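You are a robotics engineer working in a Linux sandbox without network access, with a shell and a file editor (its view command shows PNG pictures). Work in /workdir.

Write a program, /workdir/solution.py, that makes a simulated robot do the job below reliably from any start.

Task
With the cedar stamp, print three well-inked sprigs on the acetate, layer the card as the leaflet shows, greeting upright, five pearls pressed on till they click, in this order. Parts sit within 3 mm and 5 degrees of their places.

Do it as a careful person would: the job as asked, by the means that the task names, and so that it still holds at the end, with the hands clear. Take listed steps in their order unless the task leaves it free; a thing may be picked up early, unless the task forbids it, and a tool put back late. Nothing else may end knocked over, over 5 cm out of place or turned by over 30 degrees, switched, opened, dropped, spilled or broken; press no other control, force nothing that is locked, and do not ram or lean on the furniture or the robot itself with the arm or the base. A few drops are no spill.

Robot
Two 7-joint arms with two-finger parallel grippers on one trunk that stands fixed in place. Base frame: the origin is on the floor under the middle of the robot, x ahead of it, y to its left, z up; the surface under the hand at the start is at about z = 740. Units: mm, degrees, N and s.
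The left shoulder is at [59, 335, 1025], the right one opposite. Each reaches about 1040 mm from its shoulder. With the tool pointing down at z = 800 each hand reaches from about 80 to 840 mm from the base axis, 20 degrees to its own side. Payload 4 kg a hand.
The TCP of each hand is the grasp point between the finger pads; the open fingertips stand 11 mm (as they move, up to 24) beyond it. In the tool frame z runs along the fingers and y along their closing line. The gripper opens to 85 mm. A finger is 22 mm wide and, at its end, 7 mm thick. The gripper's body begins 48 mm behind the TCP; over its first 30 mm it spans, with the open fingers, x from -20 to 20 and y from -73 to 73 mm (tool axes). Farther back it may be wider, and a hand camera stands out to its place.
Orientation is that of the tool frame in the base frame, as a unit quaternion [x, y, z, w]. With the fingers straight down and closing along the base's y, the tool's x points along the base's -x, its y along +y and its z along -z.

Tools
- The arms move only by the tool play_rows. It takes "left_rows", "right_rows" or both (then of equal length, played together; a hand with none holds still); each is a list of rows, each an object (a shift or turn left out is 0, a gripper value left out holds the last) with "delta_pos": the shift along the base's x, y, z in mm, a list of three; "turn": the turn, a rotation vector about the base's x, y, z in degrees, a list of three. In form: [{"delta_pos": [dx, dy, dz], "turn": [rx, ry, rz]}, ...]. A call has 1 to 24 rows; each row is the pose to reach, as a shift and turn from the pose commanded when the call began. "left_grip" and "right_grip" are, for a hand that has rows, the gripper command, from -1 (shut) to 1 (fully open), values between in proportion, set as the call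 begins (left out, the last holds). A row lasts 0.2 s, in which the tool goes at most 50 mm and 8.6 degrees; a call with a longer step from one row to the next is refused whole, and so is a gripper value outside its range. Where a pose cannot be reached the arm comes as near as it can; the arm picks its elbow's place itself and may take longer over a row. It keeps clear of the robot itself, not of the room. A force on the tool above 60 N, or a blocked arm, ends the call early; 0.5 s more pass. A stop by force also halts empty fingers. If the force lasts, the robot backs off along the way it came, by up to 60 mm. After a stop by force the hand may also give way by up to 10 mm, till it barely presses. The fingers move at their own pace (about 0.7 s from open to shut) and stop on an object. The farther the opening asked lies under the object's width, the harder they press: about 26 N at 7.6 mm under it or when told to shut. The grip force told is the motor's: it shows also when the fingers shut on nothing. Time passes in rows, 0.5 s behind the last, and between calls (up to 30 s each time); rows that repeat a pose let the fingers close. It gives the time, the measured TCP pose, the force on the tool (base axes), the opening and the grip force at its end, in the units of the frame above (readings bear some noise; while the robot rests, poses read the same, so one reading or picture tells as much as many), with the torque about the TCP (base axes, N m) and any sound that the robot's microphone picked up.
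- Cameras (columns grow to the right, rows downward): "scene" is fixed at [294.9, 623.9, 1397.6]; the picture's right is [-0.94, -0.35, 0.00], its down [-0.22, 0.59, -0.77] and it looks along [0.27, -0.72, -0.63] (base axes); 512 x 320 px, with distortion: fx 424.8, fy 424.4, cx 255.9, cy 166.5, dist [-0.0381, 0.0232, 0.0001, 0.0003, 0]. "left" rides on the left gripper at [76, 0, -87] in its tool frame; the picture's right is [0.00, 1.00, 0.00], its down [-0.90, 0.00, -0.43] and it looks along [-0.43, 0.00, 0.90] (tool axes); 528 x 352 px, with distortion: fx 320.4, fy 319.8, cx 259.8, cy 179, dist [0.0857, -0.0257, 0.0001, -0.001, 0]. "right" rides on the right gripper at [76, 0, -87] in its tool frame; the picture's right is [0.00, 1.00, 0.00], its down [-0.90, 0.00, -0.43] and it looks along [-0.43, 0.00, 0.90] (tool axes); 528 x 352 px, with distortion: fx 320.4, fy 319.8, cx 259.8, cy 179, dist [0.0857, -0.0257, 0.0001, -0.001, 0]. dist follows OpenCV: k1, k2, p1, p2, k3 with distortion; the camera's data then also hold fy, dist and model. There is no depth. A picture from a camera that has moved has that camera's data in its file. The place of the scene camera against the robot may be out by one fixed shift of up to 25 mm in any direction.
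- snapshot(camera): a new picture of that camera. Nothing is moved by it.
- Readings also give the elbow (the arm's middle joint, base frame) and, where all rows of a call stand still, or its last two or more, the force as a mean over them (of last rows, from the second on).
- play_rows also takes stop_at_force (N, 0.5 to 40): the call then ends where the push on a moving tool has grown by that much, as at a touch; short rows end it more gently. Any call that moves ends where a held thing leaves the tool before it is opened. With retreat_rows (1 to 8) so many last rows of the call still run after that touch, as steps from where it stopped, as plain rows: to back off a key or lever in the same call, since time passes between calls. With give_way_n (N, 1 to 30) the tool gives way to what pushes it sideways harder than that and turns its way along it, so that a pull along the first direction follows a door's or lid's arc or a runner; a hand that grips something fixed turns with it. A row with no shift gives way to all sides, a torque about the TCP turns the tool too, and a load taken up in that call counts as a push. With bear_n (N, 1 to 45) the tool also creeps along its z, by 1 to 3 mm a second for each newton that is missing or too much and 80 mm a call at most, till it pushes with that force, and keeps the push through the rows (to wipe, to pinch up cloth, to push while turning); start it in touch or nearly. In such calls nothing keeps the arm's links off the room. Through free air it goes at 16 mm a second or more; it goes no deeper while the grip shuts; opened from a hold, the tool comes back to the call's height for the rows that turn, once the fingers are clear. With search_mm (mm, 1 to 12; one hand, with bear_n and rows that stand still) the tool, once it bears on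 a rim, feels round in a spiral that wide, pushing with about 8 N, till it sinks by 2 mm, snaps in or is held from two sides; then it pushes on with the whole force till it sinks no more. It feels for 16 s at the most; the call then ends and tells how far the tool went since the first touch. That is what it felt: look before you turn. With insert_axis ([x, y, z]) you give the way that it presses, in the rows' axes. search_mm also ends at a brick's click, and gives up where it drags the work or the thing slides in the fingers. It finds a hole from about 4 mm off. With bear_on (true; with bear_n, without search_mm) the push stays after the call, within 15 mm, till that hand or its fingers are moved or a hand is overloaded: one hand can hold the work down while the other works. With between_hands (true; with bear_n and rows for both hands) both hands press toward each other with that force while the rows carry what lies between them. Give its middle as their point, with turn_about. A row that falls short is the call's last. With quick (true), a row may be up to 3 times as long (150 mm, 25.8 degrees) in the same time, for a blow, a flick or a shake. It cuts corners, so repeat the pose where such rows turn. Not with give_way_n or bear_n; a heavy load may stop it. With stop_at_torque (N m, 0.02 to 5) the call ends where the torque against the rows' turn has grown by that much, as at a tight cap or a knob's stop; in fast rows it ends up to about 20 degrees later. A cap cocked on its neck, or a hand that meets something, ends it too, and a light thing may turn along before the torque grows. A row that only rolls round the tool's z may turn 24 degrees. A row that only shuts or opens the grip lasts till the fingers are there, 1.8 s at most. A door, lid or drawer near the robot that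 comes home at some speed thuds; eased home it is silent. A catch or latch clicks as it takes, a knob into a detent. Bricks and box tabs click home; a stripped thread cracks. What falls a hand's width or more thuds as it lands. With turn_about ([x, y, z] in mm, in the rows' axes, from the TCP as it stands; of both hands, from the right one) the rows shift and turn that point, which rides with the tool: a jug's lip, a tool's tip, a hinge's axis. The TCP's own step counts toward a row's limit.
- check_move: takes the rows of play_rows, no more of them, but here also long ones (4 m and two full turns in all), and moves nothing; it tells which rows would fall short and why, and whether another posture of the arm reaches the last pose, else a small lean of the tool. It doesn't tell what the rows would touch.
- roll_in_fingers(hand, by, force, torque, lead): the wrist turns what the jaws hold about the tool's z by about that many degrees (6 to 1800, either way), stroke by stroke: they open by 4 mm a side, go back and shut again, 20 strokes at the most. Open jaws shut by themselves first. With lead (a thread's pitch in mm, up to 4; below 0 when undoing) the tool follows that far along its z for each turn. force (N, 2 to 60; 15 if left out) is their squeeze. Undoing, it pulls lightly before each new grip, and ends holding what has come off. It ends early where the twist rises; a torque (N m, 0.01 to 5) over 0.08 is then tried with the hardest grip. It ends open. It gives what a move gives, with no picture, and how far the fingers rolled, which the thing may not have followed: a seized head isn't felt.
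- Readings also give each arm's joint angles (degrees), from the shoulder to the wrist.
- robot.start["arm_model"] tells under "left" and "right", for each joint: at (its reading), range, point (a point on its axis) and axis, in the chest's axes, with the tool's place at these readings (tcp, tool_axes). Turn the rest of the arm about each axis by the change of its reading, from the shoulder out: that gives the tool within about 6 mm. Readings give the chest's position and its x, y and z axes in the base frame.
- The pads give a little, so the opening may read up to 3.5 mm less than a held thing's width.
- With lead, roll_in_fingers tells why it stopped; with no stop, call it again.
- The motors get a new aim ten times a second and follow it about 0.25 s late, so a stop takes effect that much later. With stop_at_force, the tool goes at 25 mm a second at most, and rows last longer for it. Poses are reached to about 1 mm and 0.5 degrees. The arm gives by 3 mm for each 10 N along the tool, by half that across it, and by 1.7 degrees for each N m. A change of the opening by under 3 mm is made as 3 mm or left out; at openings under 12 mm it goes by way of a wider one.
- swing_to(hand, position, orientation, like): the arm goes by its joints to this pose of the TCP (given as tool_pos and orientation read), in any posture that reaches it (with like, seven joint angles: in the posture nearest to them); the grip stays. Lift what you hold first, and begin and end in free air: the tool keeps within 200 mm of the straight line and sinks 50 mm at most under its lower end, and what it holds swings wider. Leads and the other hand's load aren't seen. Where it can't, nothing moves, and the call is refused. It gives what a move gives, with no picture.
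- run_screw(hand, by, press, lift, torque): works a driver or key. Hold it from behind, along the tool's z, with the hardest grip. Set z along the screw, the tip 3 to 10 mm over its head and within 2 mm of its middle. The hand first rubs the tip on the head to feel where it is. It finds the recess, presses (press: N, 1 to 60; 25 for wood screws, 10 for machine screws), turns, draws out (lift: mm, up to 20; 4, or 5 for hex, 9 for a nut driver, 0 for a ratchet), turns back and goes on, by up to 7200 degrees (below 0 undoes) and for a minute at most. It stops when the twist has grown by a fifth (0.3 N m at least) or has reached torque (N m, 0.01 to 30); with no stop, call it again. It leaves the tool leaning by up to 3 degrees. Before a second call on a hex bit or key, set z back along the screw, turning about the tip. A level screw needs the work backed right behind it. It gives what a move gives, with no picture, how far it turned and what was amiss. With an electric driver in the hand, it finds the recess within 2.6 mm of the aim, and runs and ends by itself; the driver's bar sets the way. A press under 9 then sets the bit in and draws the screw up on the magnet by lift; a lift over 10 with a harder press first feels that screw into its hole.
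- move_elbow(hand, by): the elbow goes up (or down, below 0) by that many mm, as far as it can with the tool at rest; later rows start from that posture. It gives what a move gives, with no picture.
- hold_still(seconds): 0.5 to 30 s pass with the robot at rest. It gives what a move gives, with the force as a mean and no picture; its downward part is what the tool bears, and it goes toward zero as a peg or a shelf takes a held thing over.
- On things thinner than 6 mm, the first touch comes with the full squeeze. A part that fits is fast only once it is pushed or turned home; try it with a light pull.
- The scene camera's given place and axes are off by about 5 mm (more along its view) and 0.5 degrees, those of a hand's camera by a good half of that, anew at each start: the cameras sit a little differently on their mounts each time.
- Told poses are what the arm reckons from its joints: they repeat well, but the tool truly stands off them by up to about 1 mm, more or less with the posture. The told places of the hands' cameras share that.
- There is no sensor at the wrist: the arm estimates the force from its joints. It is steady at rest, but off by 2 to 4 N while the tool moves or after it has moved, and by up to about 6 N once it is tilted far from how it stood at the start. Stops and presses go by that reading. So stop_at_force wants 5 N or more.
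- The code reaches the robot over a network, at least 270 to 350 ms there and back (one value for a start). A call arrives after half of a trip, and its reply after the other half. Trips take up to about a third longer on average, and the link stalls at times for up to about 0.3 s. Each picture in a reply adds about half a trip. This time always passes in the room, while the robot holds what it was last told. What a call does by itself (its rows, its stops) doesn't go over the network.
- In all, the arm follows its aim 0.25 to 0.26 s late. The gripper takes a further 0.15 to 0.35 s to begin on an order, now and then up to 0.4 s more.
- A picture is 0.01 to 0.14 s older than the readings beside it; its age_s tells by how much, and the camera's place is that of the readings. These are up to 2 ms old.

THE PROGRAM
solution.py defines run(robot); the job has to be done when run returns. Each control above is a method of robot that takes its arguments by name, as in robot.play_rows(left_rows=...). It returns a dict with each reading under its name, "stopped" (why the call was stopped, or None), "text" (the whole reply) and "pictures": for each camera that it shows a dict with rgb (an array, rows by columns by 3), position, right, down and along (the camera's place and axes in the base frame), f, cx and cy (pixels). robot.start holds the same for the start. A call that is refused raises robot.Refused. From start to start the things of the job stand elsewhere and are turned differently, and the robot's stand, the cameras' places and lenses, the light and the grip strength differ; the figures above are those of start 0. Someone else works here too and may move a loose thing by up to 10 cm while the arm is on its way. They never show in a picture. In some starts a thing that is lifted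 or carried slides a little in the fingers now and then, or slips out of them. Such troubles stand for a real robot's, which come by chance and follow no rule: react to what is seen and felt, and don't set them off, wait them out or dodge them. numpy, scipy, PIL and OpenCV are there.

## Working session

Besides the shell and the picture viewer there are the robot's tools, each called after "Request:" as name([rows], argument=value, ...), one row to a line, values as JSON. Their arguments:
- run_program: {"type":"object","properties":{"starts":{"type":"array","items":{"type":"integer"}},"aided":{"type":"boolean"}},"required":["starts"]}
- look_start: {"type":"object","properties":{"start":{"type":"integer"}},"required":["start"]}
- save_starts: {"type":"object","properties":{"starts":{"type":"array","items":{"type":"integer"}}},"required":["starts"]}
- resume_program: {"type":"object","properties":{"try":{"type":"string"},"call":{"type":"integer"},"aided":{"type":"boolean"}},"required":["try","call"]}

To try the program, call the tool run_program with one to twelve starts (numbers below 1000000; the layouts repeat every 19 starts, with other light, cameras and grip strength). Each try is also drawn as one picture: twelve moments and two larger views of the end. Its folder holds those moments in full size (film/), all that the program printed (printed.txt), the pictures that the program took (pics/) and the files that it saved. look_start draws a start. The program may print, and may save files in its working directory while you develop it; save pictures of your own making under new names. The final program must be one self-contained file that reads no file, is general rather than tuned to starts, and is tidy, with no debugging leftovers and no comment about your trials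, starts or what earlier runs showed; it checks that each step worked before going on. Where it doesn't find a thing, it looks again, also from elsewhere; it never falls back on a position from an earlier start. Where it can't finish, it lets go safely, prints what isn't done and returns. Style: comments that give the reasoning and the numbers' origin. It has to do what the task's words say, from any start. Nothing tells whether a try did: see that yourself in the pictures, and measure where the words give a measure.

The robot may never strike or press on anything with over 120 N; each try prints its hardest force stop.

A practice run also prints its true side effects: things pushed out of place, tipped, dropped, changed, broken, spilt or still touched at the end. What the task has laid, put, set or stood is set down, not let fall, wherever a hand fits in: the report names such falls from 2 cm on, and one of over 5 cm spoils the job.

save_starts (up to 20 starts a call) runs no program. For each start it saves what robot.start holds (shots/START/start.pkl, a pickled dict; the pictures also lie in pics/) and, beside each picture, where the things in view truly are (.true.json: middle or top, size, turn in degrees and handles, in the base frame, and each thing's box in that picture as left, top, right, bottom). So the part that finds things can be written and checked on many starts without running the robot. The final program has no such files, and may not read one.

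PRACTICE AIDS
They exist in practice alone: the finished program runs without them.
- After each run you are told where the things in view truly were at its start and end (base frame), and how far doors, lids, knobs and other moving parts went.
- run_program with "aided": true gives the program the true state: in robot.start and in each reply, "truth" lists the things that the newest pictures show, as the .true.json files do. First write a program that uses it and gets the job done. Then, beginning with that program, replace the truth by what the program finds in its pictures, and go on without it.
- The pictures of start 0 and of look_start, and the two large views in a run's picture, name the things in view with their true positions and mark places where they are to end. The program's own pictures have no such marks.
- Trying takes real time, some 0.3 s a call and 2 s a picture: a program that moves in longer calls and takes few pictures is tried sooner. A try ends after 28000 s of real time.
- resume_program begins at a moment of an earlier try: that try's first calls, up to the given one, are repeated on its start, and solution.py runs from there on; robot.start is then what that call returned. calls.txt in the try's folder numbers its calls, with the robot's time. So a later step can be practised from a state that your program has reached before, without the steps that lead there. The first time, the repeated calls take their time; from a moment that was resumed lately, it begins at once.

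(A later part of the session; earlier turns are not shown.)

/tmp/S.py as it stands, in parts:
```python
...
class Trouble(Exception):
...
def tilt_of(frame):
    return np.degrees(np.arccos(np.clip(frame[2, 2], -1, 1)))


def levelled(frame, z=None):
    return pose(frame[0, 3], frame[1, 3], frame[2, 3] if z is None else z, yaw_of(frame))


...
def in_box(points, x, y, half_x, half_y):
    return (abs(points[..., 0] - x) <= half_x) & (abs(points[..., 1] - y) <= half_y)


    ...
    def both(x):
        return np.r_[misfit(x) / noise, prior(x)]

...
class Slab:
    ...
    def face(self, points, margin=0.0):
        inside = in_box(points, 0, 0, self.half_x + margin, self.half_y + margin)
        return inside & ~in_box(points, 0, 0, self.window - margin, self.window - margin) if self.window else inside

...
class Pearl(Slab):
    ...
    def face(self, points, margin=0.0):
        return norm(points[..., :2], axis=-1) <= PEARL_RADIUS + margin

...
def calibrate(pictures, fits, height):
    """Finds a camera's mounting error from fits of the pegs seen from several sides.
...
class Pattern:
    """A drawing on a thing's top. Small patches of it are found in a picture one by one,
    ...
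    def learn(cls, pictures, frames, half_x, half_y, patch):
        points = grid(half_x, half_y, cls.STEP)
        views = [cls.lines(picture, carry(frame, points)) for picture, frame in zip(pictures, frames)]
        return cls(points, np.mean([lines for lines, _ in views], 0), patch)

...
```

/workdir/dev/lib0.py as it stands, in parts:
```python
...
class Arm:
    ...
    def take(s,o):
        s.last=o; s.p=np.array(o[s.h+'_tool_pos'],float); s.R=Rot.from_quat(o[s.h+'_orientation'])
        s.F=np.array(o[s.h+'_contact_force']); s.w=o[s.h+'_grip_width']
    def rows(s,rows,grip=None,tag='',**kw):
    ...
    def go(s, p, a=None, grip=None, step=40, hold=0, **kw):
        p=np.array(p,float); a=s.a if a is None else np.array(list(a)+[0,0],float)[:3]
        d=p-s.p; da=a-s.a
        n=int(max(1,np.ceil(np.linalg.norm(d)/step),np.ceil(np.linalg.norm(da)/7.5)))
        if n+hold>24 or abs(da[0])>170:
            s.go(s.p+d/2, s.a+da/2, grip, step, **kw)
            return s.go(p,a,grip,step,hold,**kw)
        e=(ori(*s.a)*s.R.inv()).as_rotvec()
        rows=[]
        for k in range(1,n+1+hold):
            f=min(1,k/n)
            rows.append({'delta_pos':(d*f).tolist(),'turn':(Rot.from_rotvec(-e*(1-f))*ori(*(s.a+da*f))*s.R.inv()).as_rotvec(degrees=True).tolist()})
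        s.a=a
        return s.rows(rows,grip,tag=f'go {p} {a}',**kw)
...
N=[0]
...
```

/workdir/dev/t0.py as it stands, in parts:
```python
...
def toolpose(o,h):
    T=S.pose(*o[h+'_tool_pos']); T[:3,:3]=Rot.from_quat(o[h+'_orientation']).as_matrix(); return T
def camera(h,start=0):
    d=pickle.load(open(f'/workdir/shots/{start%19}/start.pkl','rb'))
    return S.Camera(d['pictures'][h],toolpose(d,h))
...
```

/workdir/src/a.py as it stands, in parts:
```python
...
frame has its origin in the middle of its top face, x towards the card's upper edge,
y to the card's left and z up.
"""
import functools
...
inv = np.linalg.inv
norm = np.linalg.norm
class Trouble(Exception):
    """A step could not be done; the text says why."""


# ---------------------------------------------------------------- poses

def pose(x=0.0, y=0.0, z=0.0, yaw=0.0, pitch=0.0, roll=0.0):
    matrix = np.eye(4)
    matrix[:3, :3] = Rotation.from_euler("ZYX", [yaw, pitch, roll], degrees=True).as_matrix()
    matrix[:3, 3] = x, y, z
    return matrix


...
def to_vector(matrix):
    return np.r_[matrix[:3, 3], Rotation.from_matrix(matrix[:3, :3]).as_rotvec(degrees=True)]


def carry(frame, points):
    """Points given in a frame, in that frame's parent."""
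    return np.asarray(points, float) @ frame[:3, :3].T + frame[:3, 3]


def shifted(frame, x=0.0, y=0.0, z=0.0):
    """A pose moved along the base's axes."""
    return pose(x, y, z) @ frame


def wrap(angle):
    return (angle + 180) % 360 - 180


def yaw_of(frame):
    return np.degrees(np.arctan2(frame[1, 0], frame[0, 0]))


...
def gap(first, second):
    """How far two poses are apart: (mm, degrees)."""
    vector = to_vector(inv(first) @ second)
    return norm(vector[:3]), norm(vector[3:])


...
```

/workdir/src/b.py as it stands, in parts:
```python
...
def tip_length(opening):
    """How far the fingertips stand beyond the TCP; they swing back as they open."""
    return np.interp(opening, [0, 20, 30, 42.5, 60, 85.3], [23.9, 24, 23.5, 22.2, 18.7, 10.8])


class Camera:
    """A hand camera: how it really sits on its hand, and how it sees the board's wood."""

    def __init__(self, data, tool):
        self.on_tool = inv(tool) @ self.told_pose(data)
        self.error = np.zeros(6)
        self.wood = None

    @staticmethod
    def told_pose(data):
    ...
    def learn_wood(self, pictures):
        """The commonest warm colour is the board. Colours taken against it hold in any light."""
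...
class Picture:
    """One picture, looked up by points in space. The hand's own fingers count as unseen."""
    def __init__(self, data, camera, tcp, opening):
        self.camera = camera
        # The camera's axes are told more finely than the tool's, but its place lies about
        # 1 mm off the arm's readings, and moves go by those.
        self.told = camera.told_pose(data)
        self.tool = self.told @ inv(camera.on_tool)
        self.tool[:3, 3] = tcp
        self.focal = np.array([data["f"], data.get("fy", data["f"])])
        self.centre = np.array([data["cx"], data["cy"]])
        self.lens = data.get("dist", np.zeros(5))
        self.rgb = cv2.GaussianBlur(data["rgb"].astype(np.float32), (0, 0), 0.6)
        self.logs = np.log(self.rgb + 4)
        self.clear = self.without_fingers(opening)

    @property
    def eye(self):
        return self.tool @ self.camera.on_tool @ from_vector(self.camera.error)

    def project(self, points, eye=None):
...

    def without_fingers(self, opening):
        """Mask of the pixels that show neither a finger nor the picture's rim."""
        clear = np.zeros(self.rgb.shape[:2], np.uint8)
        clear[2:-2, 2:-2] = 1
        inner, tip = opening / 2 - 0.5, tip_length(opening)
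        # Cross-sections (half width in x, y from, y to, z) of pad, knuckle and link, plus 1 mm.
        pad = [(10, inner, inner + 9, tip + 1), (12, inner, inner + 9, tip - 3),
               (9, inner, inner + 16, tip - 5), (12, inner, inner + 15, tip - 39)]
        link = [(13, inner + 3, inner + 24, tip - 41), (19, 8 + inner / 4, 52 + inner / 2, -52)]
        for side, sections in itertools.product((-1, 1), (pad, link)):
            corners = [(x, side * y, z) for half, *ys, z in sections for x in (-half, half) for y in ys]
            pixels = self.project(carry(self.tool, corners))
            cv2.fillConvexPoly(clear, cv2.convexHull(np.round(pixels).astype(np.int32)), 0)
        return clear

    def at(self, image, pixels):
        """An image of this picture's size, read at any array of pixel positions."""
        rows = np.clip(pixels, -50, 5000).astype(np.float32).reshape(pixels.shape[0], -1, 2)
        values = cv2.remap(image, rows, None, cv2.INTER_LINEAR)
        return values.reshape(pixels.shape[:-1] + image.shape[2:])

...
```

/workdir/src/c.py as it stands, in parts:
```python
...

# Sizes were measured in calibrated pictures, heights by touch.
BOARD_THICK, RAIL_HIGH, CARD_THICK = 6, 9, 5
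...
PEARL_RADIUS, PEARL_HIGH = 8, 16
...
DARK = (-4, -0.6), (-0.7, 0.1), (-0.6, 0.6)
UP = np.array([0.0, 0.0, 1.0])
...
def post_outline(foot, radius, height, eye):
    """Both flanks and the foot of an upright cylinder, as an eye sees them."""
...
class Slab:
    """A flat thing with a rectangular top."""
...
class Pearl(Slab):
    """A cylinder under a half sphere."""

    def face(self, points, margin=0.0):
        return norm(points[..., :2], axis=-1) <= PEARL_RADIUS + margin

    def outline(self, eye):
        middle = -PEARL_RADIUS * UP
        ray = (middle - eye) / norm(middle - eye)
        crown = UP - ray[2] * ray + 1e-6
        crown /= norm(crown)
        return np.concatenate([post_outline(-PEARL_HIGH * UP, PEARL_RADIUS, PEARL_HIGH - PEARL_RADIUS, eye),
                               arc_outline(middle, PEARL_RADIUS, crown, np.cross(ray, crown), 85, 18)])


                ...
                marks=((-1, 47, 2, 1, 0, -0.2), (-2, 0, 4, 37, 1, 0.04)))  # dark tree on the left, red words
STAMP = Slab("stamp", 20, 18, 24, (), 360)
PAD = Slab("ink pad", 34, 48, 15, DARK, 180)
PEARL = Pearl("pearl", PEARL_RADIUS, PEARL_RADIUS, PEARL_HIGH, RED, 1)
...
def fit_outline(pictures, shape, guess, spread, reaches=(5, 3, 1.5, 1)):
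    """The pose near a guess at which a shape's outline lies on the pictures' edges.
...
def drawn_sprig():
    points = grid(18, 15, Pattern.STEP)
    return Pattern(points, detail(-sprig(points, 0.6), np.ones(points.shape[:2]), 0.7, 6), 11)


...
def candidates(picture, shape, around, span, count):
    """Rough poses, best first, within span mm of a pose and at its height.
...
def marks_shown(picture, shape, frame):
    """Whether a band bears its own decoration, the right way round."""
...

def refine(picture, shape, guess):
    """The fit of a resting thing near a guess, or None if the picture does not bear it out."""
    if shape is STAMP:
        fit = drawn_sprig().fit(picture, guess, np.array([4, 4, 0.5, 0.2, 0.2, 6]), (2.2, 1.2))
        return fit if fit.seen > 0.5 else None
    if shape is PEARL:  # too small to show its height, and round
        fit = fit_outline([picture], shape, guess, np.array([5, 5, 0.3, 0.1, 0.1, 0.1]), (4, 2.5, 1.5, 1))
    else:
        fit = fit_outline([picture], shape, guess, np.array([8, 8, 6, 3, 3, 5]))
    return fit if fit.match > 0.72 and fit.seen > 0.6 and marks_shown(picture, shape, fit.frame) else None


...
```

```bash
cd /workdir && python - <<'E'
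s=open('src/a.py').read()
s=s.replace('''y to the card's left and z up.
''','''y to the card's left and z up. A hand's frame is the tool's, turned so that z points up
as well: the fingers close along y, and the camera looks towards +x.
''')
s=s.replace('''    """A step could not be done; the text says why."""
''','''    """A step could not be done; the text says why."""


class Dropped(Trouble):
    """What the hand held is gone."""
''')
open('src/a.py','w').write(s)
s=open('src/b.py').read()
s=s.replace("def __init__(self, data, tool):\n        self.on_tool = inv(tool)","def __init__(self, data, hand):\n        self.on_tool = inv(hand)").replace("on_tool","on_hand").replace("self.tool","self.hand")
a=s.index("        self.clear = self.without_fingers"); 
s=s.replace("        self.clear = self.without_fingers(opening)\n","        self.clear = np.zeros(self.rgb.shape[:2], np.uint8)\n        self.clear[2:-2, 2:-2] = 1\n        self.hide_fingers(opening)\n")
a=s.index("    def without_fingers("); b=s.index("    def at(")
s=s[:a]+'''    def hide(self, corners):
        """Counts all that lies behind a convex body as unseen."""
        cv2.fillConvexPoly(self.clear, cv2.convexHull(np.round(self.project(corners)).astype(np.int32)), 0)

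    def hide_fingers(self, opening):
        inner, tip = opening / 2 - 0.5, tip_length(opening)
        # Cross-sections (half width, y from, y to, depth) of finger and link, with 1 mm to spare.
        finger = [(10, inner, inner + 9, tip + 1), (12, inner, inner + 9, tip - 3),
                  (9, inner, inner + 16, tip - 5), (12, inner, inner + 15, tip - 39)]
        link = [(13, inner + 3, inner + 24, tip - 41), (19, 8 + inner / 4, 52 + inner / 2, -52)]
        for side, sections in itertools.product((-1, 1), (finger, link)):
            self.hide(carry(self.hand, [(x, side * y, -depth) for half, *ys, depth in sections
                                        for x in (-half, half) for y in ys]))

    def at_height(self, frame, z):
        """A pose slid along its line of sight to another height."""
        ray = frame[:3, 3] - self.eye[:3, 3]
        return shifted(frame, *(ray * (z - frame[2, 3]) / ray[2]))

'''+s[b:]
open('src/b.py','w').write(s)

s=open('src/c.py').read()
s=s.replace("on_tool","on_hand").replace("p.tool","p.hand")
s=s.replace('PAD = Slab("ink pad", 34, 48, 15, DARK, 180)','PAD = Slab("ink pad", 34, 48, 5, DARK, 180)  # the tin, which is its outline; the felt stands on that')
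s=s.replace('STAMP = Slab("stamp", 20, 18, 24, (), 360)','STAMP = Slab("stamp", 20, 18, 23.7, (), 360)')
s=s.replace("post_outline(-PEARL_HIGH * UP, PEARL_RADIUS, PEARL_HIGH - PEARL_RADIUS, eye)","post_outline(-PEARL_HIGH * UP, PEARL_RADIUS - 0.2, PEARL_HIGH - PEARL_RADIUS, eye)")
s=s.replace('''    """A cylinder under a half sphere."""''','''    """A cylinder under a half sphere. Its flanks mirror the board and look a little thin."""''')
a=s.index("def refine(")
s=s[:a]+'''def refine(picture, shape, guess, seen=0.6):
    """The fit of a resting thing near a guess, or None if the picture does not bear it out."""
    if shape is STAMP:
        fit = drawn_sprig().fit(picture, guess, np.array([4, 4, 0.5, 0.2, 0.2, 6]), (2.2, 1.2))
        return fit if fit.seen > 0.45 else None
    if shape is PEARL:  # too small to show its height, and round
        fit = fit_outline([picture], shape, guess, np.array([5, 5, 0.3, 0.1, 0.1, 0.1]), (4, 2.5, 1.5, 1))
    elif shape is PAD:  # black on black: its edges do not show its height
        fit = fit_outline([picture], shape, guess, np.array([8, 8, 0.5, 0.3, 0.3, 5]), (5, 3, 2))
        fit.match *= 1.5
    else:
        fit = fit_outline([picture], shape, guess, np.array([8, 8, 6, 3, 3, 5]))
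    return fit if fit.match > 0.72 and fit.seen > seen and marks_shown(picture, shape, fit.frame) else None


def recognise(picture, shape, around, span, floor, seen=0.6):
    """Yields the fits of a shape within span mm of a pose, best first.

    floor(x, y) is the height of what lies under a place. Of the turns that look alike,
    a fit has the one nearest to the given pose's.
    """
    sunk = PEARL_RADIUS if shape is PEARL else 0  # a pearl's blob is that of its middle
    for _, guess in candidates(picture, shape, shifted(around, z=-sunk), span, 8):
        rest = floor(*guess[:2, 3]) + shape.thick + (RAIL_HIGH / 2 if shape.holes else 0)
        guess = shifted(picture.at_height(guess, rest - sunk), z=sunk)
        turns = (0, 180) if shape.period == 360 and shape.holes else (0,)
        fits = [fit for turn in turns if (fit := refine(picture, shape, guess @ pose(yaw=turn), seen))]
        if fits:
            fit = max(fits, key=lambda fit: fit.match)
            fit.frame = fit.frame @ pose(yaw=shape.period * round(wrap(yaw_of(around) - yaw_of(fit.frame)) / shape.period))
            yield fit
'''
open('src/c.py','w').write(s)
E
cat > src/d.py <<'E'


# ---------------------------------------------------------------- arms

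FLIP = pose(pitch=180)  # from a hand's frame to the tool's, and back
TOUCH = 6               # N; the force reading is off by up to 4 N while the arm moves
REACH = 722             # shoulder to wrist; upper arm and forearm make 735 mm
TWISTS = 15, 325        # the last joint's range of 350 degrees, less what the elbow's posture takes


class Arm:
    def __init__(self, robot, name):
        self.robot, self.name, self.side = robot, name, 1 if name == "left" else -1
        model = robot.start["arm_model"][name]
        self.shoulder = np.add(robot.start["chest position"], model["point"][1])
        self.hand_length = norm(np.subtract(model["tcp"], model["point"][5]))
        self.held = None   # the shape in the fingers
        self.hold = None   # its pose in the hand's frame
        self.heard = ""
        self.read(robot.start)
        self.camera = Camera(robot.start["pictures"][name], self.pose)

    def read(self, reply):
        tool = pose(*reply[self.name + "_tool_pos"])
        tool[:3, :3] = Rotation.from_quat(reply[self.name + "_orientation"]).as_matrix()
        self.pose = tool @ FLIP
        self.opening = reply[self.name + "_grip_width"]
        self.heard += str(reply.get("heard") or "")

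    def look(self):
        data = self.robot.snapshot(camera=self.name)["pictures"][self.name]
        return Picture(data, self.camera, self.pose[:3, 3], self.opening)

    def posture(self, frames):
        """For hand poses: how far the wrist is from the shoulder, its bearing from there,
        and how far the last joint is wound up."""
        wrist = frames[..., :3, 3] + self.hand_length * frames[..., :3, 2] - self.shoulder
        bearing = np.degrees(np.arctan2(wrist[..., 1], wrist[..., 0]))
        yaw = np.degrees(np.arctan2(frames[..., 1, 0], frames[..., 0, 0]))
        return norm(wrist, axis=-1), bearing, (self.side * (yaw - bearing) + 10) % 360 - 10

    def strain(self, frames):
        """A cost for hand poses: 0 well within the arm's range, infinite outside it."""
        reach, _, twist = self.posture(frames)
        slack = np.minimum(twist - TWISTS[0], TWISTS[1] - twist)
        cost = np.maximum(reach - 690, 0) / 20 + np.maximum(25 - slack, 0) / 25
        return np.where((reach <= REACH) & (slack >= 0), cost, np.inf)

    def angles(self, frame):
        """Yaw, pitch and roll, with the yaw counted so that the last joint never passes its stop."""
        _, bearing, twist = self.posture(frame)
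        return np.r_[bearing + self.side * twist, Rotation.from_matrix(frame[:3, :3]).as_euler("ZYX", degrees=True)[1:]]

    def play(self, frames, opening=None, guard=None):
        """Goes through poses, one a row. Returns whether it got to the last without a touch."""
        rows = [{"delta_pos": (frame[:3, 3] - self.pose[:3, 3]).tolist(),
                 "turn": to_vector(frame @ inv(self.pose))[3:].tolist()} for frame in frames]
        order = {self.name + "_rows": rows}
        if opening is not None:
            order[self.name + "_grip"] = float(np.clip(opening / 42.5 - 1, -1, 1))
        if guard:
            order["stop_at_force"] = guard
        return self.run(order)

    def run(self, order):
        reply = self.robot.play_rows(**order)
        self.read(reply)
        if self.held and self.opening < 8:  # the thinnest thing is 16 mm across
            name, self.held = self.held.name, None
            raise Dropped(f"the {name} slipped out of the fingers")
        return not reply["stopped"]

    def move(self, target, pace=35, opening=None, guard=None):
        """Goes straight to a pose, pace mm a row. Returns False if it met something."""
        while True:
            start = np.r_[self.pose[:3, 3], self.angles(self.pose)]
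            way = np.r_[target[:3, 3], self.angles(target)] - start
            count = int(np.ceil(max(norm(way[:3]) / pace, norm(way[3:]) / 7.5, 1)))
            rows = min(count, 22)  # keeps a call's turn under 180 degrees
            frames = [pose(*(start + way * k / count)) for k in range(1, rows + 1)]
            if not self.play(frames, opening, guard):
                return False
            if gap(self.pose, frames[-1])[0] > 12:
                raise Trouble(f"the {self.name} arm cannot get to {np.round(target[:3, 3])}")
            if rows == count:
                return True

    def travel(self, target, height, opening=None):
        """Up to a height of the TCP, across, and down."""
        over_here = shifted(self.pose, z=max(height - self.pose[2, 3], 0))
        over_there = shifted(target, z=max(height - target[2, 3], 0))
        stations = [over_here] * bool(height - self.pose[2, 3] > 2) + [over_there] + [target] * bool(height - target[2, 3] > 2)
        for station in stations:
            if not self.move(station, opening=opening if station is not over_here else None):
                raise Trouble(f"the {self.name} arm was stopped on its way")

    def rise(self, by, pace=15):
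        self.move(shifted(self.pose, z=by), pace)

    def lower(self, target, pace=1.0, guard=TOUCH):
        """A slow, guarded move. The stop comes 0.25 s late, so 1 mm a row adds about 4 N."""
        return self.move(target, pace, guard=guard)

    def settle(self, target, points=((0, 0, 0),), tolerance=0.25):
        """Corrects until points of the hand's frame are over their places at a target pose.

        The joints stick within 0.3 mm and 0.2 degrees; ordering the remaining error again
        and again works through that.
        """
        for _ in range(7):
            error = carry(target, points) - carry(self.pose, points)
            if norm(error[:, :2], axis=1).max() < tolerance and abs(error[:, 2]).max() < 0.8:
                return
            self.move(target, 15)

    def grip(self, opening):
        self.play([self.pose], opening)

    def let_go(self, clearance=9):
        self.held = None
        self.grip(self.opening + clearance)

    def bear(self, force, seconds):
        self.run({self.name + "_rows": [{}] * int(seconds / 0.2), "bear_n": force})

    def rest_pose(self):
        return pose(450, self.side * 410, 1000, self.side * 90)

    def unfold(self):
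        """Takes the elbow-up posture for which the ranges above hold."""
        target = shifted(self.rest_pose(), 30, -self.side * 80, 20) @ FLIP
        self.read(self.robot.swing_to(hand=self.name, position=target[:3, 3].tolist(), like=[0, 20, 0, 85, 0, 75, 90],
                                      orientation=Rotation.from_matrix(target[:3, :3]).as_quat().tolist()))

    def park(self):
        if self.side * self.pose[1, 3] < 300 or self.pose[2, 3] < 950:
            if self.pose[2, 3] < 840:
                self.move(shifted(self.pose, z=845 - self.pose[2, 3]))
            self.move(self.rest_pose(), 45)
E
```

```text
(no output)
```

```bash
cd /workdir && cat > src/e.py <<'E'


# ---------------------------------------------------------------- the job

# From the leaflet, bottom layer first: x on the card, and the height of the underside.
LAYERS = [(GREEN_BAND, 52.5, 0), (RED_BAND, -46.5, 0), (WINDOW, 0, 5), (GOLD_FRAME, 0, 14),
          (HOLLY, 56, 18), (GREETING, -56, 18)]
PINS = PEGS[:2] + [(56, 0)] + PEGS[2:]  # the third is the holly's own
# The leaflet draws the sprigs at (25, +-26), turned by 127 degrees, and at (-9, 0). There the
# stamp's block would land on the window's rim; these are the nearest places that leave it
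# 2 mm, and that keep the prints as far apart as drawn.
SPRIGS = [(23, 21.3, -106), (-13, 0, 0), (23, -21.3, 106)]
FILM, FELT = 1, 10                      # the film's top over the window's underside; the felt's over the tin
BOARD_HALF, WALL_X = (175, 310), 165    # the board and its rear wall, from the card's middle
HOVER = 55                              # from this far over a grip the camera sees the whole thing
# Where else to try when a hole misses its peg: rings round the aim, finer than the play.
RETRIES = [(0, 0)] * 2 + [(radius * np.cos(angle), radius * np.sin(angle))
                          for radius, count in ((0.7, 4), (1.4, 8)) for angle in np.arange(count) * 2 * np.pi / count]


@dataclass(eq=False)
class Thing:
    shape: Slab
    frame: np.ndarray   # where it was last seen
    known: bool = False


def grips_on(shape):
    """Yields (x, y, yaw, width, cost) for the ways to take a shape from above."""
    if shape is PEARL:
        for yaw in range(0, 360, 15):
            yield 0, 0, yaw, 2 * PEARL_RADIUS, 0
    elif shape is STAMP:
        for yaw in (0, 180):
            yield 0, 0, yaw, 2 * shape.half_y, 0
    else:  # across a band, or across one of a frame's four rims; at the middle it hangs level
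        middle, width = ((shape.half_x + shape.window) / 2, shape.half_x - shape.window) if shape.window else (0, 2 * shape.half_x)
        for rim, along, yaw in itertools.product(range(4 if shape.window else 1), (0, -9, 9, -18, 18), (-90, 90)):
            x, y, _ = carry(pose(yaw=90 * rim), (middle, along, 0))
            yield x, y, yaw + 90 * rim, width, abs(along) / 15 + rim % 2 / 2


class Job:
    def __init__(self, robot):
        self.arms = [Arm(robot, "left"), Arm(robot, "right")]
        self.card = pose(620, 0, 740 + BOARD_THICK + CARD_THICK)  # only where to look first
        self.notes = None
        self.things, self.to_do = [], ["the sprigs"] + [f"the {shape.name}" for shape, *_ in LAYERS] + ["the pearls"]

    def run(self):
        self.get_bearings()
        self.print_sprigs()
        self.done()
        for layer in LAYERS:
            self.lay(*layer)
            self.done()
        self.set_pearls()
        self.done()

    def done(self):
        print("done:", self.to_do.pop(0))

    # ---- looking

    @property
    def board(self):
        return self.card[2, 3] - CARD_THICK

    def floor(self, x, y):
        on_board = in_box(carry(inv(self.card), (x, y, 0)), 0, 0, *BOARD_HALF)
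        return self.board - (0 if on_board else BOARD_THICK)

    def thing(self, shape):
        return next(thing for thing in self.things if thing.shape is shape)

    def take_over(self, arm):
        """One arm works at a time; the other waits at its side."""
        for other in self.arms:
            if other is not arm:
                other.park()

    def view_from(self, arm, station):
        self.take_over(arm)
        arm.travel(station, self.board + 100, 85)
        return arm.look()

    def get_bearings(self):
        for arm in self.arms:
            arm.unfold()
        views = []
        for arm in self.arms:  # two pictures of each half of the table
            pair = [self.view_from(arm, pose(620, arm.side * 200, 980, arm.side * 90)),
                    self.view_from(arm, pose(640, arm.side * 150, 980, 180, 10))]
            arm.camera.learn_wood(pair)
            views += pair
        card = Thing(CARD, self.card)
        if not any(self.spot(card, picture, 300) for picture in views[::-1]):
            self.search(card)
        self.card = levelled(card.frame)
        for arm in self.arms[::-1]:
            self.calibrate_on_card(arm)
        for shape in [STAMP, PAD] + [layer[0] for layer in LAYERS] + [PEARL] * len(PINS):
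            thing = Thing(shape, levelled(self.card, self.board + shape.thick + 3))
            any(self.spot(thing, picture, 550) for picture in views)
            self.things.append(thing)

    def calibrate_on_card(self, arm):
        """The cameras sit up to 6 mm off their told places. Four views of the pegs give that
        error, a touch gives the card's height, and the pictures give its printed notes."""
        for height in (100, 115):
            pictures, fits = [], []
            for yaw in (270, 180, 90, 30):
                picture = self.view_from(arm, self.card @ pose(z=height, yaw=arm.side * yaw) @ pose(8))
                for fit in itertools.islice(recognise(picture, CARD, self.card, 30, self.floor), 1):
                    pictures.append(picture)
                    fits.append(fit)
            if len(fits) < 3:
                continue
            over = levelled(fits[-1].frame) @ pose(z=tip_length(0), yaw=arm.side * 90)
            arm.move(shifted(over, z=45), opening=0)
            arm.move(shifted(over, z=11))
            if arm.lower(shifted(over, z=-11)):
                raise Trouble("the card is not where it was seen")
            top = arm.pose[2, 3] - tip_length(0)
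            arm.rise(70, 25)
            card = calibrate(pictures, fits, top)
            if card.match > 0.75:
                self.card = card.frame
                frames = [fit_outline([picture], CARD, self.card, np.array([1, 1, 1, 0.1, 0.1, 1]), (2, 1.5, 1)).frame
                          for picture in pictures]
                arm.camera.notes = Pattern.learn(pictures, frames, 58, 62, 11)
                return
        raise Trouble(f"the {arm.name} camera cannot make out the card's pegs")

    def spot(self, thing, picture, span, seen=0.6):
        """Updates a thing's pose from a picture; False if the picture does not show it."""
        fits = recognise(picture, thing.shape, thing.frame, span, self.floor, seen)
        if thing.shape is PEARL:  # the nearest that is neither on the card nor one of the others
            others = [other.frame for other in self.things if other.shape is PEARL and other.known and other is not thing]
            fits = sorted((fit for fit in fits if all(gap(fit.frame, other)[0] > 13 for other in others) and not self.on_pin(fit.frame, picture)),
                          key=lambda fit: gap(fit.frame, thing.frame)[0])
        for fit in fits:
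            thing.frame = levelled(fit.frame) if tilt_of(fit.frame) < 2 else fit.frame
            thing.known = True
            return True
        return False

    def on_pin(self, pearl, picture):
        there = picture.at_height(pearl, self.card[2, 3] + SHOULDER + PEARL_HIGH)
        return norm(carry(inv(self.card), there[:3, 3])[:2] - PINS, axis=1).min() < 9

    def search(self, thing):
        """Looks along the table, first near where a thing was last, then from the other side."""
        thing.known = False
        for turn in (90, 270):
            for y in sorted(self.card[1, 3] + np.arange(-440, 441, 110), key=lambda y: abs(y - thing.frame[1, 3])):
                arm = self.arms[int(y < 0)]
                station = pose(self.card[0, 3], y, self.board + 180, arm.side * turn)
                if np.isfinite(arm.strain(station)) and self.spot(thing, self.view_from(arm, station), 650):
                    return
        raise Trouble(f"the {thing.shape.name} is nowhere to be seen")

    def track_card(self, picture):
        """The card has 1 mm of play in its nest, so its notes are read anew before each step."""
        fit = picture.camera.notes.fit(picture, levelled(self.card), np.array([2, 2, 1, 0.1, 0.1, 1]))
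        if fit.seen > 0.06:
            self.card = fit.frame
        return fit.seen > 0.06

    def measure_hold(self, arm, picture):
        """Updates the held thing's pose in the hand; False if it cannot be made out."""
        shape, expected = arm.held, picture.hand @ arm.hold
        best = Fit(expected, 0.0, 0.0)
        # The pads leave it free to slide along x and z and to turn about y.
        for x, z, pitch in [(0, 0, 0)] + list(itertools.product((0, -6, 6), (0, -5), (0, -7, 7, -15, 15)))[1:]:
            middle = pose(z=-tip_length(arm.opening) + 3)
            guess = picture.hand @ middle @ pose(x, 0, z, 0, pitch) @ inv(middle) @ arm.hold
            if shape is STAMP:
                fit = self.label.fit(picture, guess, np.array([3, 1, 3, 1, 3, 2]))
            elif shape is PEARL:
                fit = fit_outline([picture], shape, guess, np.array([2, 2, 0.7, 0.3, 0.3, 0.1]), (3, 1.5, 1))
            else:
                fit = fit_outline([picture], shape, guess, np.array([4, 4, 2, 2, 2, 3]), (4, 2, 1, 1))
            if fit.match > best.match and fit.seen > 0.2:
                best = fit
            if best.match > 0.8:
                break
        if best.match > 0.6:
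            arm.hold = inv(picture.hand) @ best.frame
        return best.match > 0.6

    # ---- taking and putting down

    def plan(self, thing, choices):
        """The best arm and grip for a thing. Each choice is a list of poses that the thing has
        to be taken to. Returns the arm, the hand's pose on the thing, the width and the choice.

        The far row is out of reach with the fingers straight down, so the hand may lean. A
        lean about the closing line keeps the pads upright; any other is a last resort.
        """
        shape, options = thing.shape, []
        floor = self.floor(*thing.frame[:2, 3]) - thing.frame[2, 3]
        # The tips over the underside: clear of the window's rim when printing, of the top
        # bands under a pearl, and of the film. A band is covered over its whole edge.
        lift = {STAMP: 12, PEARL: 2, WINDOW: 2.3}.get(shape)
        rolls = (0,) if shape in (PEARL, STAMP) else (0, -5, 5, -10, 10)
        for (x, y, yaw, width, cost), lean, roll in itertools.product(grips_on(shape), range(-24, 25, 4), rolls):
            corner = 9 * abs(np.sin(np.radians(lean))) + width / 2 * abs(np.sin(np.radians(roll)))
            z = lift + corner - shape.thick if lift else max(-shape.thick - 0.5, floor + 0.7 + corner)
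            options.append((pose(x, y, z, yaw, lean, roll) @ pose(z=tip_length(width)), width, cost + abs(lean) / 8 + abs(roll) / 1.5))
        grips, widths, costs = map(np.array, zip(*options))
        costs = costs + self.crowding(thing, thing.frame @ grips, widths[0])
        best = (np.inf,)
        for arm, choice in itertools.product(self.arms, choices):
            total = costs + arm.strain(shifted(thing.frame @ grips, z=HOVER)) + sum(arm.strain(shifted(goal @ grips, z=25)) for goal in choice)
            if shape is PEARL:  # with the camera over the card, to read its notes
                eyes = choice[0] @ grips @ arm.camera.on_hand
                total = total + norm(eyes[:, :2, 3] - self.card[:2, 3], axis=1) / 60
            if total.min() < best[0]:
                best = total.min(), arm, grips[total.argmin()], widths[0], choice
        return best[1:]

    def crowding(self, thing, hands, width):
        """A cost for hand poses whose open fingers would come down on something else."""
        tips = [(x, side * (width / 2 + y), -tip_length(width), 1) for x in (-11, 0, 11) for side in (-1, 1) for y in (3, 10, 18)]
        points = np.einsum("nij,kj->nki", hands, tips)[..., :3]
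        blocked = carry(inv(self.card), points)[..., 0] > WALL_X
        for other in self.things + [Thing(CARD, self.card, True)]:
            if other.known and other is not thing:
                local = carry(inv(other.frame), points)
                blocked |= other.shape.face(local, 2) & (local[..., 2] < (FELT if other.shape is PAD else 0))
        return 4 * blocked.any(1) + 10 * blocked.mean(1)

    def pick(self, thing, choices):
        """Takes a thing and lifts it a little. Returns the arm and the choice of poses."""
        for _ in range(8):
            if not thing.known:
                self.search(thing)
            plan = self.plan(thing, choices)
            if not plan:
                raise Trouble(f"the {thing.shape.name} lies out of reach")
            arm, grip, width, choice = plan
            self.take_over(arm)
            expected = thing.frame
            arm.travel(shifted(expected @ grip, z=HOVER), self.board + 80, width + 12)
            thing.known = self.spot(thing, arm.look(), 130, 0.45)
            if not thing.known or max(gap(expected, thing.frame)) > 8:
                continue
            target = thing.frame @ grip
            above = shifted(target, z=min(thing.shape.thick + 7, 20))
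            arm.move(above, 15)
            arm.settle(above, tolerance=0.6)
            arm.lower(target, 1.5)
            if arm.pose[2, 3] - target[2, 3] < 2.5:  # a tip may stand on a rail, but not on the thing
                arm.grip(0)
                if abs(arm.opening - width) < 4:
                    arm.held, arm.hold = thing.shape, inv(arm.pose) @ thing.frame
                    arm.rise(12, 4)
                    return arm, choice
                arm.grip(width + 12)
            arm.rise(HOVER)
        raise Trouble(f"the {thing.shape.name} could not be gripped")

    def bring(self, arm, frame, clearance):
        """Carries the held thing to a pose, with its underside that far over the board."""
        target = frame @ inv(arm.hold)
        arm.travel(target, target[2, 3] + self.board + clearance + arm.held.thick - frame[2, 3])

    def put_down(self, arm, thing, frame):
        self.bring(arm, shifted(frame, z=7), 26 if thing.shape is STAMP else 48)
        arm.lower(shifted(frame @ inv(arm.hold), z=-9))
        thing.frame = arm.pose @ arm.hold
        arm.let_go(12)
        arm.rise(HOVER)

    def give_up(self):
        for arm in self.arms:
            if arm.held:
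                arm.lower(shifted(arm.pose, z=-70), 2)
                arm.let_go()
                arm.rise(HOVER)

    # ---- printing

    def print_sprigs(self):
        stamp, window, pad = self.thing(STAMP), self.thing(WINDOW), self.thing(PAD)
        left, home = [pose(x, y, FILM + STAMP.thick - WINDOW.thick, yaw) for x, y, yaw in SPRIGS], None
        for _ in range(8):
            for thing in (window, pad):
                if not thing.known:
                    self.search(thing)
            if not stamp.known:
                self.search(stamp)
            choice = [window.frame @ sprig_pose for sprig_pose in left]
            try:
                arm, _ = self.pick(stamp, [choice if self.plan(stamp, [choice]) else choice[:1]])
                home = stamp.frame if home is None else home
                if self.learn_label(arm):
                    while left and self.ink(arm, pad) and self.press_sprig(arm, window, left[0]):
                        left.pop(0)
                self.put_down(arm, stamp, home)
                if not left:
                    return
            except Dropped as trouble:
                print(trouble)
                stamp.known = False
        raise Trouble("the stamp could not be brought to print")

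    def learn_label(self, arm):
        """Measures the stamp in the hand, and keeps its top's picture to notice any sliding."""
        picture = arm.look()
        fit = refine(picture, STAMP, picture.hand @ arm.hold)
        if fit:
            arm.hold = self.first_hold = inv(picture.hand) @ fit.frame
            self.label = Pattern.learn([picture], [fit.frame], 18, 14, 9)
        return bool(fit)

    def aim_stamp(self, arm, thing, place):
        """Brings the stamp to 8 mm over a pose on a thing, looking there for both. Returns the
        hand's pose at contact, or None if the thing is gone or the stamp has slid too far."""
        for _ in range(3):
            expected = thing.frame
            if not np.isfinite(arm.strain(expected @ place @ inv(arm.hold))):
                return None
            self.bring(arm, shifted(expected @ place, z=16), 26)
            picture = arm.look()
            if not self.measure_hold(arm, picture) or max(gap(self.first_hold, arm.hold)) > 3.5:
                return None
            picture.hide(carry(picture.hand @ arm.hold, list(itertools.product((-21, 21), (-19, 19), (0, -STAMP.thick)))))
            thing.known = self.spot(thing, picture, 130, 0.3)
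            if not thing.known:
                return None
            if max(gap(expected, thing.frame)) < 8:
                return thing.frame @ place @ inv(arm.hold)
        return None

    def ink(self, arm, pad):
        """Ink builds up dab by dab; four at 14 N fill the die without blotting it."""
        top = FELT + STAMP.thick
        turns = [pose(z=top, yaw=yaw) for yaw in (0, 90, 180, 270)]
        place = min(turns, key=lambda place: arm.strain(pad.frame @ place @ inv(arm.hold))
                    + abs(arm.angles(pad.frame @ place @ inv(arm.hold))[0] - arm.angles(arm.pose)[0]) / 180)
        contact = self.aim_stamp(arm, pad, place)
        if contact is None:
            return False
        for along in (-9, -3, 3, 9):
            dab = shifted(contact, *(along * pad.frame[:3, 1]))
            arm.move(shifted(dab, z=5))
            if arm.lower(shifted(dab, z=-4)) or arm.pose[2, 3] - dab[2, 3] > 4:
                pad.known = False
                return False
            arm.bear(14, 1.6)
            arm.rise(13, 7)
        return True

    def press_sprig(self, arm, window, place):
        """One print: 16 N for 4 s is firm, yet under the 22 N that slide the stamp in the fingers."""
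        for inward in (0, 0.08):
            contact = self.aim_stamp(arm, window, shifted(place, *(-inward * place[:2, 3])))
            if contact is None:
                return False
            arm.settle(shifted(contact, z=11), tolerance=0.4)
            if arm.lower(shifted(contact, z=-4)):
                break
            if arm.pose[2, 3] - contact[2, 3] < 2:  # on the rim, the block would stand 3 mm higher
                arm.bear(16, 4)
                arm.rise(22, 4)
                return True
        window.known = False
        return False

    # ---- layers

    def lay(self, shape, x, level):
        thing = self.thing(shape)
        for _ in range(5):
            try:
                arm, _ = self.pick(thing, [[self.card @ pose(x, 0, level + shape.thick)]])
                origin = thing.frame
                if not self.thread(arm, x, level):
                    self.put_down(arm, thing, origin)
                    continue
            except Dropped as trouble:
                print(trouble)
                thing.known = False
                continue
            thing.frame = arm.pose @ arm.hold
            arm.let_go()
            arm.rise(HOVER)
            if self.is_seated(arm.look(), thing, pose(x, 0, level + shape.thick)):
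                return
        raise Trouble(f"the {shape.name} does not go down on its pegs")

    def thread(self, arm, x, level):
        """Lowers the held layer over its pegs. A hole that is more than its play off catches on
        the peg's shoulder; the layer is then lifted, measured again and tried a little aside."""
        shape = arm.held

        def at(height, aside=(0, 0)):
            return self.card @ pose(x + aside[0], aside[1], height + shape.thick)

        self.bring(arm, at(PIN_TOP + 6), CARD_THICK + PIN_TOP + 8)
        for aside in RETRIES:
            picture = arm.look()
            if not (self.measure_hold(arm, picture) and self.track_card(picture)):
                return False
            to_hand, holes = inv(arm.hold), carry(arm.hold, [(*hole, 0) for hole in shape.holes])
            arm.settle(at(PIN_TOP + 4, aside) @ to_hand, holes, 0.5)
            if arm.lower(at(SHOULDER + 2.5, aside) @ to_hand):
                arm.settle(at(SHOULDER + 2.5, aside) @ to_hand, holes)
                if arm.lower(at(SHOULDER - 3.5, aside) @ to_hand, 0.8) and self.is_past_shoulders(arm):
                    arm.lower(shifted(arm.pose, z=at(level - 1.5)[2, 3] - (arm.pose @ arm.hold)[2, 3]))
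                    if (arm.pose @ arm.hold)[2, 3] - at(level)[2, 3] < 3.5:  # a fingertip may land first
                        return True
            arm.rise(at(PIN_TOP + 6)[2, 3] - (arm.pose @ arm.hold)[2, 3], 3)
        return False

    def is_past_shoulders(self, arm):
        """A caught layer may tip in the fingers before the arm feels it, so its holes are looked at."""
        self.measure_hold(arm, arm.look())
        holes = carry(inv(self.card) @ arm.pose @ arm.hold, [(*hole, -arm.held.thick) for hole in arm.held.holes])
        return holes[:, 2].max() < SHOULDER - 1.2

    def is_seated(self, picture, thing, place):
        self.track_card(picture)
        fit = fit_outline([picture], thing.shape, self.card @ place, np.array([2, 2, 3, 2, 2, 2]), (3, 1.5, 1))
        if fit.match > 0.55:
            thing.frame = fit.frame
        return fit.match > 0.55 and max(gap(self.card @ place, fit.frame)) < 3

    # ---- pearls

    def set_pearls(self):
        pearls, missing = [thing for thing in self.things if thing.shape is PEARL], 0
        holly = inv(self.card) @ self.thing(HOLLY).frame
        for x, y in PINS:
            # Far pearls go to far pins, which need about the same lean of the hand.
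            pearl = max(pearls, key=lambda thing: (thing.known, thing.frame[0, 3] * (1 if x > 0 else -1) - abs(thing.frame[1, 3] - self.card[1, 3]) / 9))
            pearls.remove(pearl)
            try:
                self.set_pearl(pearl, pose(*((x, y) if y else holly[:2, 3]), SHOULDER + PEARL_HIGH))
            except Trouble as trouble:
                print(trouble)
                self.give_up()
                missing += 1
        if missing:
            raise Trouble(f"{missing} of the pearls are not on")

    def set_pearl(self, pearl, place):
        for _ in range(5):
            try:
                arm, (goal,) = self.pick(pearl, [[self.card @ place @ pose(yaw=yaw)] for yaw in range(0, 360, 15)])
                origin, turned = pearl.frame, place @ pose(yaw=yaw_of(goal) - yaw_of(self.card))
                if self.press_pearl(arm, turned):
                    pearl.frame = self.card @ place
                    arm.let_go()
                    arm.rise(HOVER)
                    return
                self.put_down(arm, pearl, origin)
            except Dropped as trouble:
                print(trouble)
                pearl.known = False
        raise Trouble("a pearl does not click onto its pin")

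    def press_pearl(self, arm, place):
        """A pearl slides freely over its pin and clicks at 6 to 10 N. Off centre it stands on
        the pin's tip, 8 mm higher; it is then tried a little aside."""
        rise = PIN_TOP - SHOULDER

        def hand_at(height, aside=(0, 0)):
            return self.card @ pose(*aside, height) @ place @ inv(arm.hold)

        self.bring(arm, self.card @ pose(z=rise + 6) @ place, 48)
        for aside in RETRIES:
            picture = arm.look()
            self.measure_hold(arm, picture)
            self.track_card(picture)
            arm.settle(hand_at(rise + 3, aside), [arm.hold[:3, 3]])
            arm.heard = ""
            arm.lower(hand_at(-2, aside), 0.8)
            if arm.pose[2, 3] - hand_at(0)[2, 3] < rise / 2:
                for force in (13, 19, 26):
                    arm.lower(shifted(arm.pose, z=-force / 2), 0.6, force)
                    if "snap" in arm.heard or "click" in arm.heard:
                        return True
            arm.rise(hand_at(rise + 6)[2, 3] - arm.pose[2, 3], 4)
        return False


def run(robot):
    job = Job(robot)
    try:
        job.run()
    except (Trouble, robot.Refused) as trouble:
        print(f"{trouble}; not done: {', '.join(job.to_do)}")
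        job.give_up()
    for arm in job.arms:
        arm.park()
E
python - <<'E'
s=open('/workdir/src/b.py').read()
s=s.replace("        self.wood = None\n","        self.wood = None\n        self.notes = None  # the card's printed notes as this camera sees them\n")
open('/workdir/src/b.py','w').write(s)
E
cat > dev/hook.py <<'E'


# ======================= development wrapper
import pickle as _pk, time as _time, traceback as _tb
np.set_printoptions(suppress=True, precision=2, linewidth=200)
_log = open('dev.log', 'w'); _st = {'n': 0, 'truth': None, 'calls': 0, 'clock': 0}
def _L(*a): print(f"[{_st['calls']} t{_st['clock']:.0f}]", *a, file=_log, flush=True)
_KEY = {'card back':'card back','green band':'green spacer','red band':'red ribbon','acetate window':'acetate','gold frame':'gold','holly band':'holly','greeting band':'greeting','stamp':'stamp','ink pad':'ink pad','pearl':'pearl'}
def _tr(shape, T):
    c = [t for t in _st['truth'] or [] if _KEY[shape.name] in t['name']]
    if not c: return ''
    t = min(c, key=lambda t: norm(np.array(t['centre'][:2]) - T[:2, 3]))
    return f"TRUE {t['centre']} y{t['yaw']+90} t{t['tilt']} z{t['foot_top_z']}"
class _R:
    def __init__(s, r): s.r = r; s.start = r.start; s.Refused = r.Refused
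    def __getattr__(s, k):
        def f(**kw):
            o = getattr(s.r, k)(**kw); _st['calls'] += 1
            if o.get('truth'): _st['truth'] = o['truth']
            _st['clock'] = o.get('clock', _st['clock']); _st['o'] = o
            if k == 'play_rows':
                h = 'left' if 'left_rows' in kw else 'right'
                ex = [l[:150] for l in o['text'].split('\n') if not l.startswith(('left_', 'right_', 'chest', 'clock')) and 'joints allow' not in l]
                _L('  .', h[0], len(kw[h + '_rows']), {a: b for a, b in kw.items() if 'rows' not in a} or '', o[h + '_tool_pos'], 'F', o[h + '_contact_force'], 'w', o[h + '_grip_width'], o[h + '_finger_force'], 'J7', o[h + '_joint angles'][6], ex or '')
            return o
        return f
_look = Arm.look
def _look2(s):
    p = _look(s); _st['n'] += 1
    _pk.dump({'data': _st['o']['pictures'][s.name], 'arm': s.name, 'tcp': s.pose[:3, 3], 'w': s.opening, 'cam': (s.camera.on_hand, s.camera.error, s.camera.wood), 'held': s.held and s.held.name, 'hold': s.hold, 'truth': _st['o'].get('truth'), 'card': _st['job'].card}, open(f"p{_st['n']:03d}.pkl", 'wb'))
    _L('look', _st['n'], s.name); return p
Arm.look = _look2
def _wrap(cls, name, after):
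    g = getattr(cls, name)
    def f(s, *a, **k):
        _st['job'] = s if cls is Job else _st['job']; r = g(s, *a, **k); m = after(s, r, *a, **k)
        if m: _L(name, m)
        return r
    setattr(cls, name, f)
_last = {}
def _keep(name, owner=None):
    g = getattr(owner, name) if owner else globals()[name]
    def f(*a, **k):
        r = g(*a, **k); _last[name] = r; _last['n' + name] = _last.get('n' + name, 0) + 1; return r
    setattr(owner, name, f) if owner else globals().__setitem__(name, f)
_keep('fit_outline'); _keep('fit', Pattern)
def _q(n): f = _last.get(n); return f'm{f.match:.2f} s{f.seen:.2f}' if f else ''
def _v(T): return np.r_[T[:3, 3], Rotation.from_matrix(T[:3, :3]).as_euler('ZYX', degrees=True)]
_wrap(Job, 'get_bearings', lambda s, r: str([(t.shape.name) for t in s.things if not t.known]) + ' unknown')
_wrap(Job, 'view_from', lambda s, r, *a: None)
_wrap(Job, 'spot', lambda s, r, th, p, span, *a: (r or span < 200) and f"{th.shape.name} {r} {_v(th.frame)} {_q('fit' if th.shape is STAMP else 'fit_outline')} {_tr(th.shape, th.frame)}")
_wrap(Job, 'calibrate_on_card', lambda s, r, arm: f"{arm.name} err {arm.camera.error} card {_v(s.card)} wood {np.exp(arm.camera.wood)} spots {len(arm.camera.notes.spots)}")
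_wrap(Job, 'track_card', lambda s, r, p: f"{r} {_v(s.card)} {_q('fit')}")
_wrap(Job, 'measure_hold', lambda s, r, arm, p: f"{arm.held.name} {r} {_v(arm.hold)} {_q('fit' if arm.held is STAMP else 'fit_outline')} n{_last.get('nfit_outline')} at {_v(p.hand @ arm.hold)[:4]} {_tr(arm.held, p.hand @ arm.hold)}")
_wrap(Job, 'plan', lambda s, r, th, c: r and f"{th.shape.name} {r[0].name} {_v(r[1])}")
_wrap(Job, 'pick', lambda s, r, th, c: f"{th.shape.name} hold {_v(r[0].hold)}")
_wrap(Job, 'is_seated', lambda s, r, p, th, pl: f"{th.shape.name} {r} {_v(inv(s.card @ pl) @ th.frame)} {_q('fit_outline')} {_tr(th.shape, th.frame)}")
for _n in ('is_past_shoulders', 'thread', 'press_pearl', 'ink', 'press_sprig', 'learn_label'): _wrap(Job, _n, lambda s, r, *a: f"=> {r}")
_wrap(Job, 'search', lambda s, r, th: 'SEARCHED ' + th.shape.name)
_run = run
def run(robot):
    try: _run(_R(robot))
    except Exception: _L(_tb.format_exc()); raise
    _L('END cpu', _time.process_time())
E
cat > build.sh <<'E'
#!/bin/sh
cd /workdir; cat src/[a-g].py > solution.py
[ "$1" = dev ] && cat dev/hook.py >> solution.py
python -c "import ast;ast.parse(open('solution.py').read())" && wc -l solution.py
E
chmod +x build.sh; ./build.sh dev; python -m pyflakes solution.py 2>&1 | head
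```

```text
1331 solution.py
python3.13: No module named pyflakes
```

Request:
run_program(starts=[0], aided=true)

```text
start 0: the program ran to its end; ended at 842 s after 487 calls; force stops 0; side effects: none; picture: runs/013_start0/film.png
truly, at the start (base frame, mm): cedar stamp middle [670.0, 165.0, 758.0], turned -90.0 degrees; framed acetate window middle [540.0, 110.0, 750.0], turned -90.0 degrees; red ribbon band middle [660.0, -290.0, 757.0], turned -90.0 degrees; green spacer band middle [738.0, -290.0, 757.0], turned -90.0 degrees; gold card frame middle [540.0, -290.0, 757.0], turned -90.0 degrees; cream greeting band middle [495.0, -90.0, 757.0], turned -90.0 degrees; white holly band middle [742.0, -90.0, 761.0], turned -90.0 degrees; large red pearl middle [740.0, 40.0, 754.0], turned -90.0 degrees; large red pearl middle [675.0, 40.0, 754.0], turned -90.0 degrees; large red pearl middle [740.0, 98.0, 754.0], turned -90.0 degrees; large red pearl middle [675.0, 98.0, 754.0], turned -90.0 degrees; large red pearl middle [720.0, 294.0, 748.0], turned 62.0 degrees; music paper card back middle [620.0, -90.0, 764.0], turned -90.0 degrees; card project board middle [620.0, -90.0, 755.0], turned -90.0 degrees; green ink pad middle [565.0, 290.0, 748.0], turned -90.0 degrees
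truly, at the end (base frame, mm): framed acetate window middle [621.0, -91.0, 760.0], turned -90.0 degrees; red ribbon band middle [574.0, -91.0, 753.0], turned -90.0 degrees; green spacer band middle [674.0, -91.0, 753.0], turned -90.0 degrees; gold card frame middle [620.0, -90.0, 767.0], turned -90.0 degrees; cream greeting band middle [565.0, -92.0, 771.0], turned -90.0 degrees; white holly band middle [677.0, -90.0, 775.0], turned -90.0 degrees; large red pearl middle [740.0, 40.0, 754.0], turned -90.0 degrees; large red pearl middle [565.0, -35.0, 782.0], turned -162.0 degrees; large red pearl middle [677.0, -34.0, 782.0], turned -105.0 degrees; large red pearl middle [565.0, -147.0, 782.0], turned -90.0 degrees; large red pearl middle [720.0, 294.0, 748.0], turned 62.0 degrees; red napkin middle [564.0, -545.0, 757.0], its own corners [[629.0, -448.0, 745.0], [587.0, -514.0, 740.0], [487.0, -640.0, 741.0], [609.0, -533.0, 778.0]], 28% lying open; green ink pad middle [570.0, 292.0, 748.0], turned -89.0 degrees; folded cream t-shirt middle [773.0, -543.0, 771.0], turned -89.0 degrees; folded cream t-shirt middle [766.0, -538.0, 750.0], turned -91.0 degrees; music paper card back middle [621.0, -91.0, 764.0], turned -90.0 degrees
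done: the sprigs
done: the green band
done: the red band
done: the acetate window
done: the gold frame
done: the holly band
done: the greeting band
the left arm cannot get to [734.  38. 829.]
the left arm cannot get to [718. 302. 825.]
2 of the pearls are not on; not done: the pearls
```

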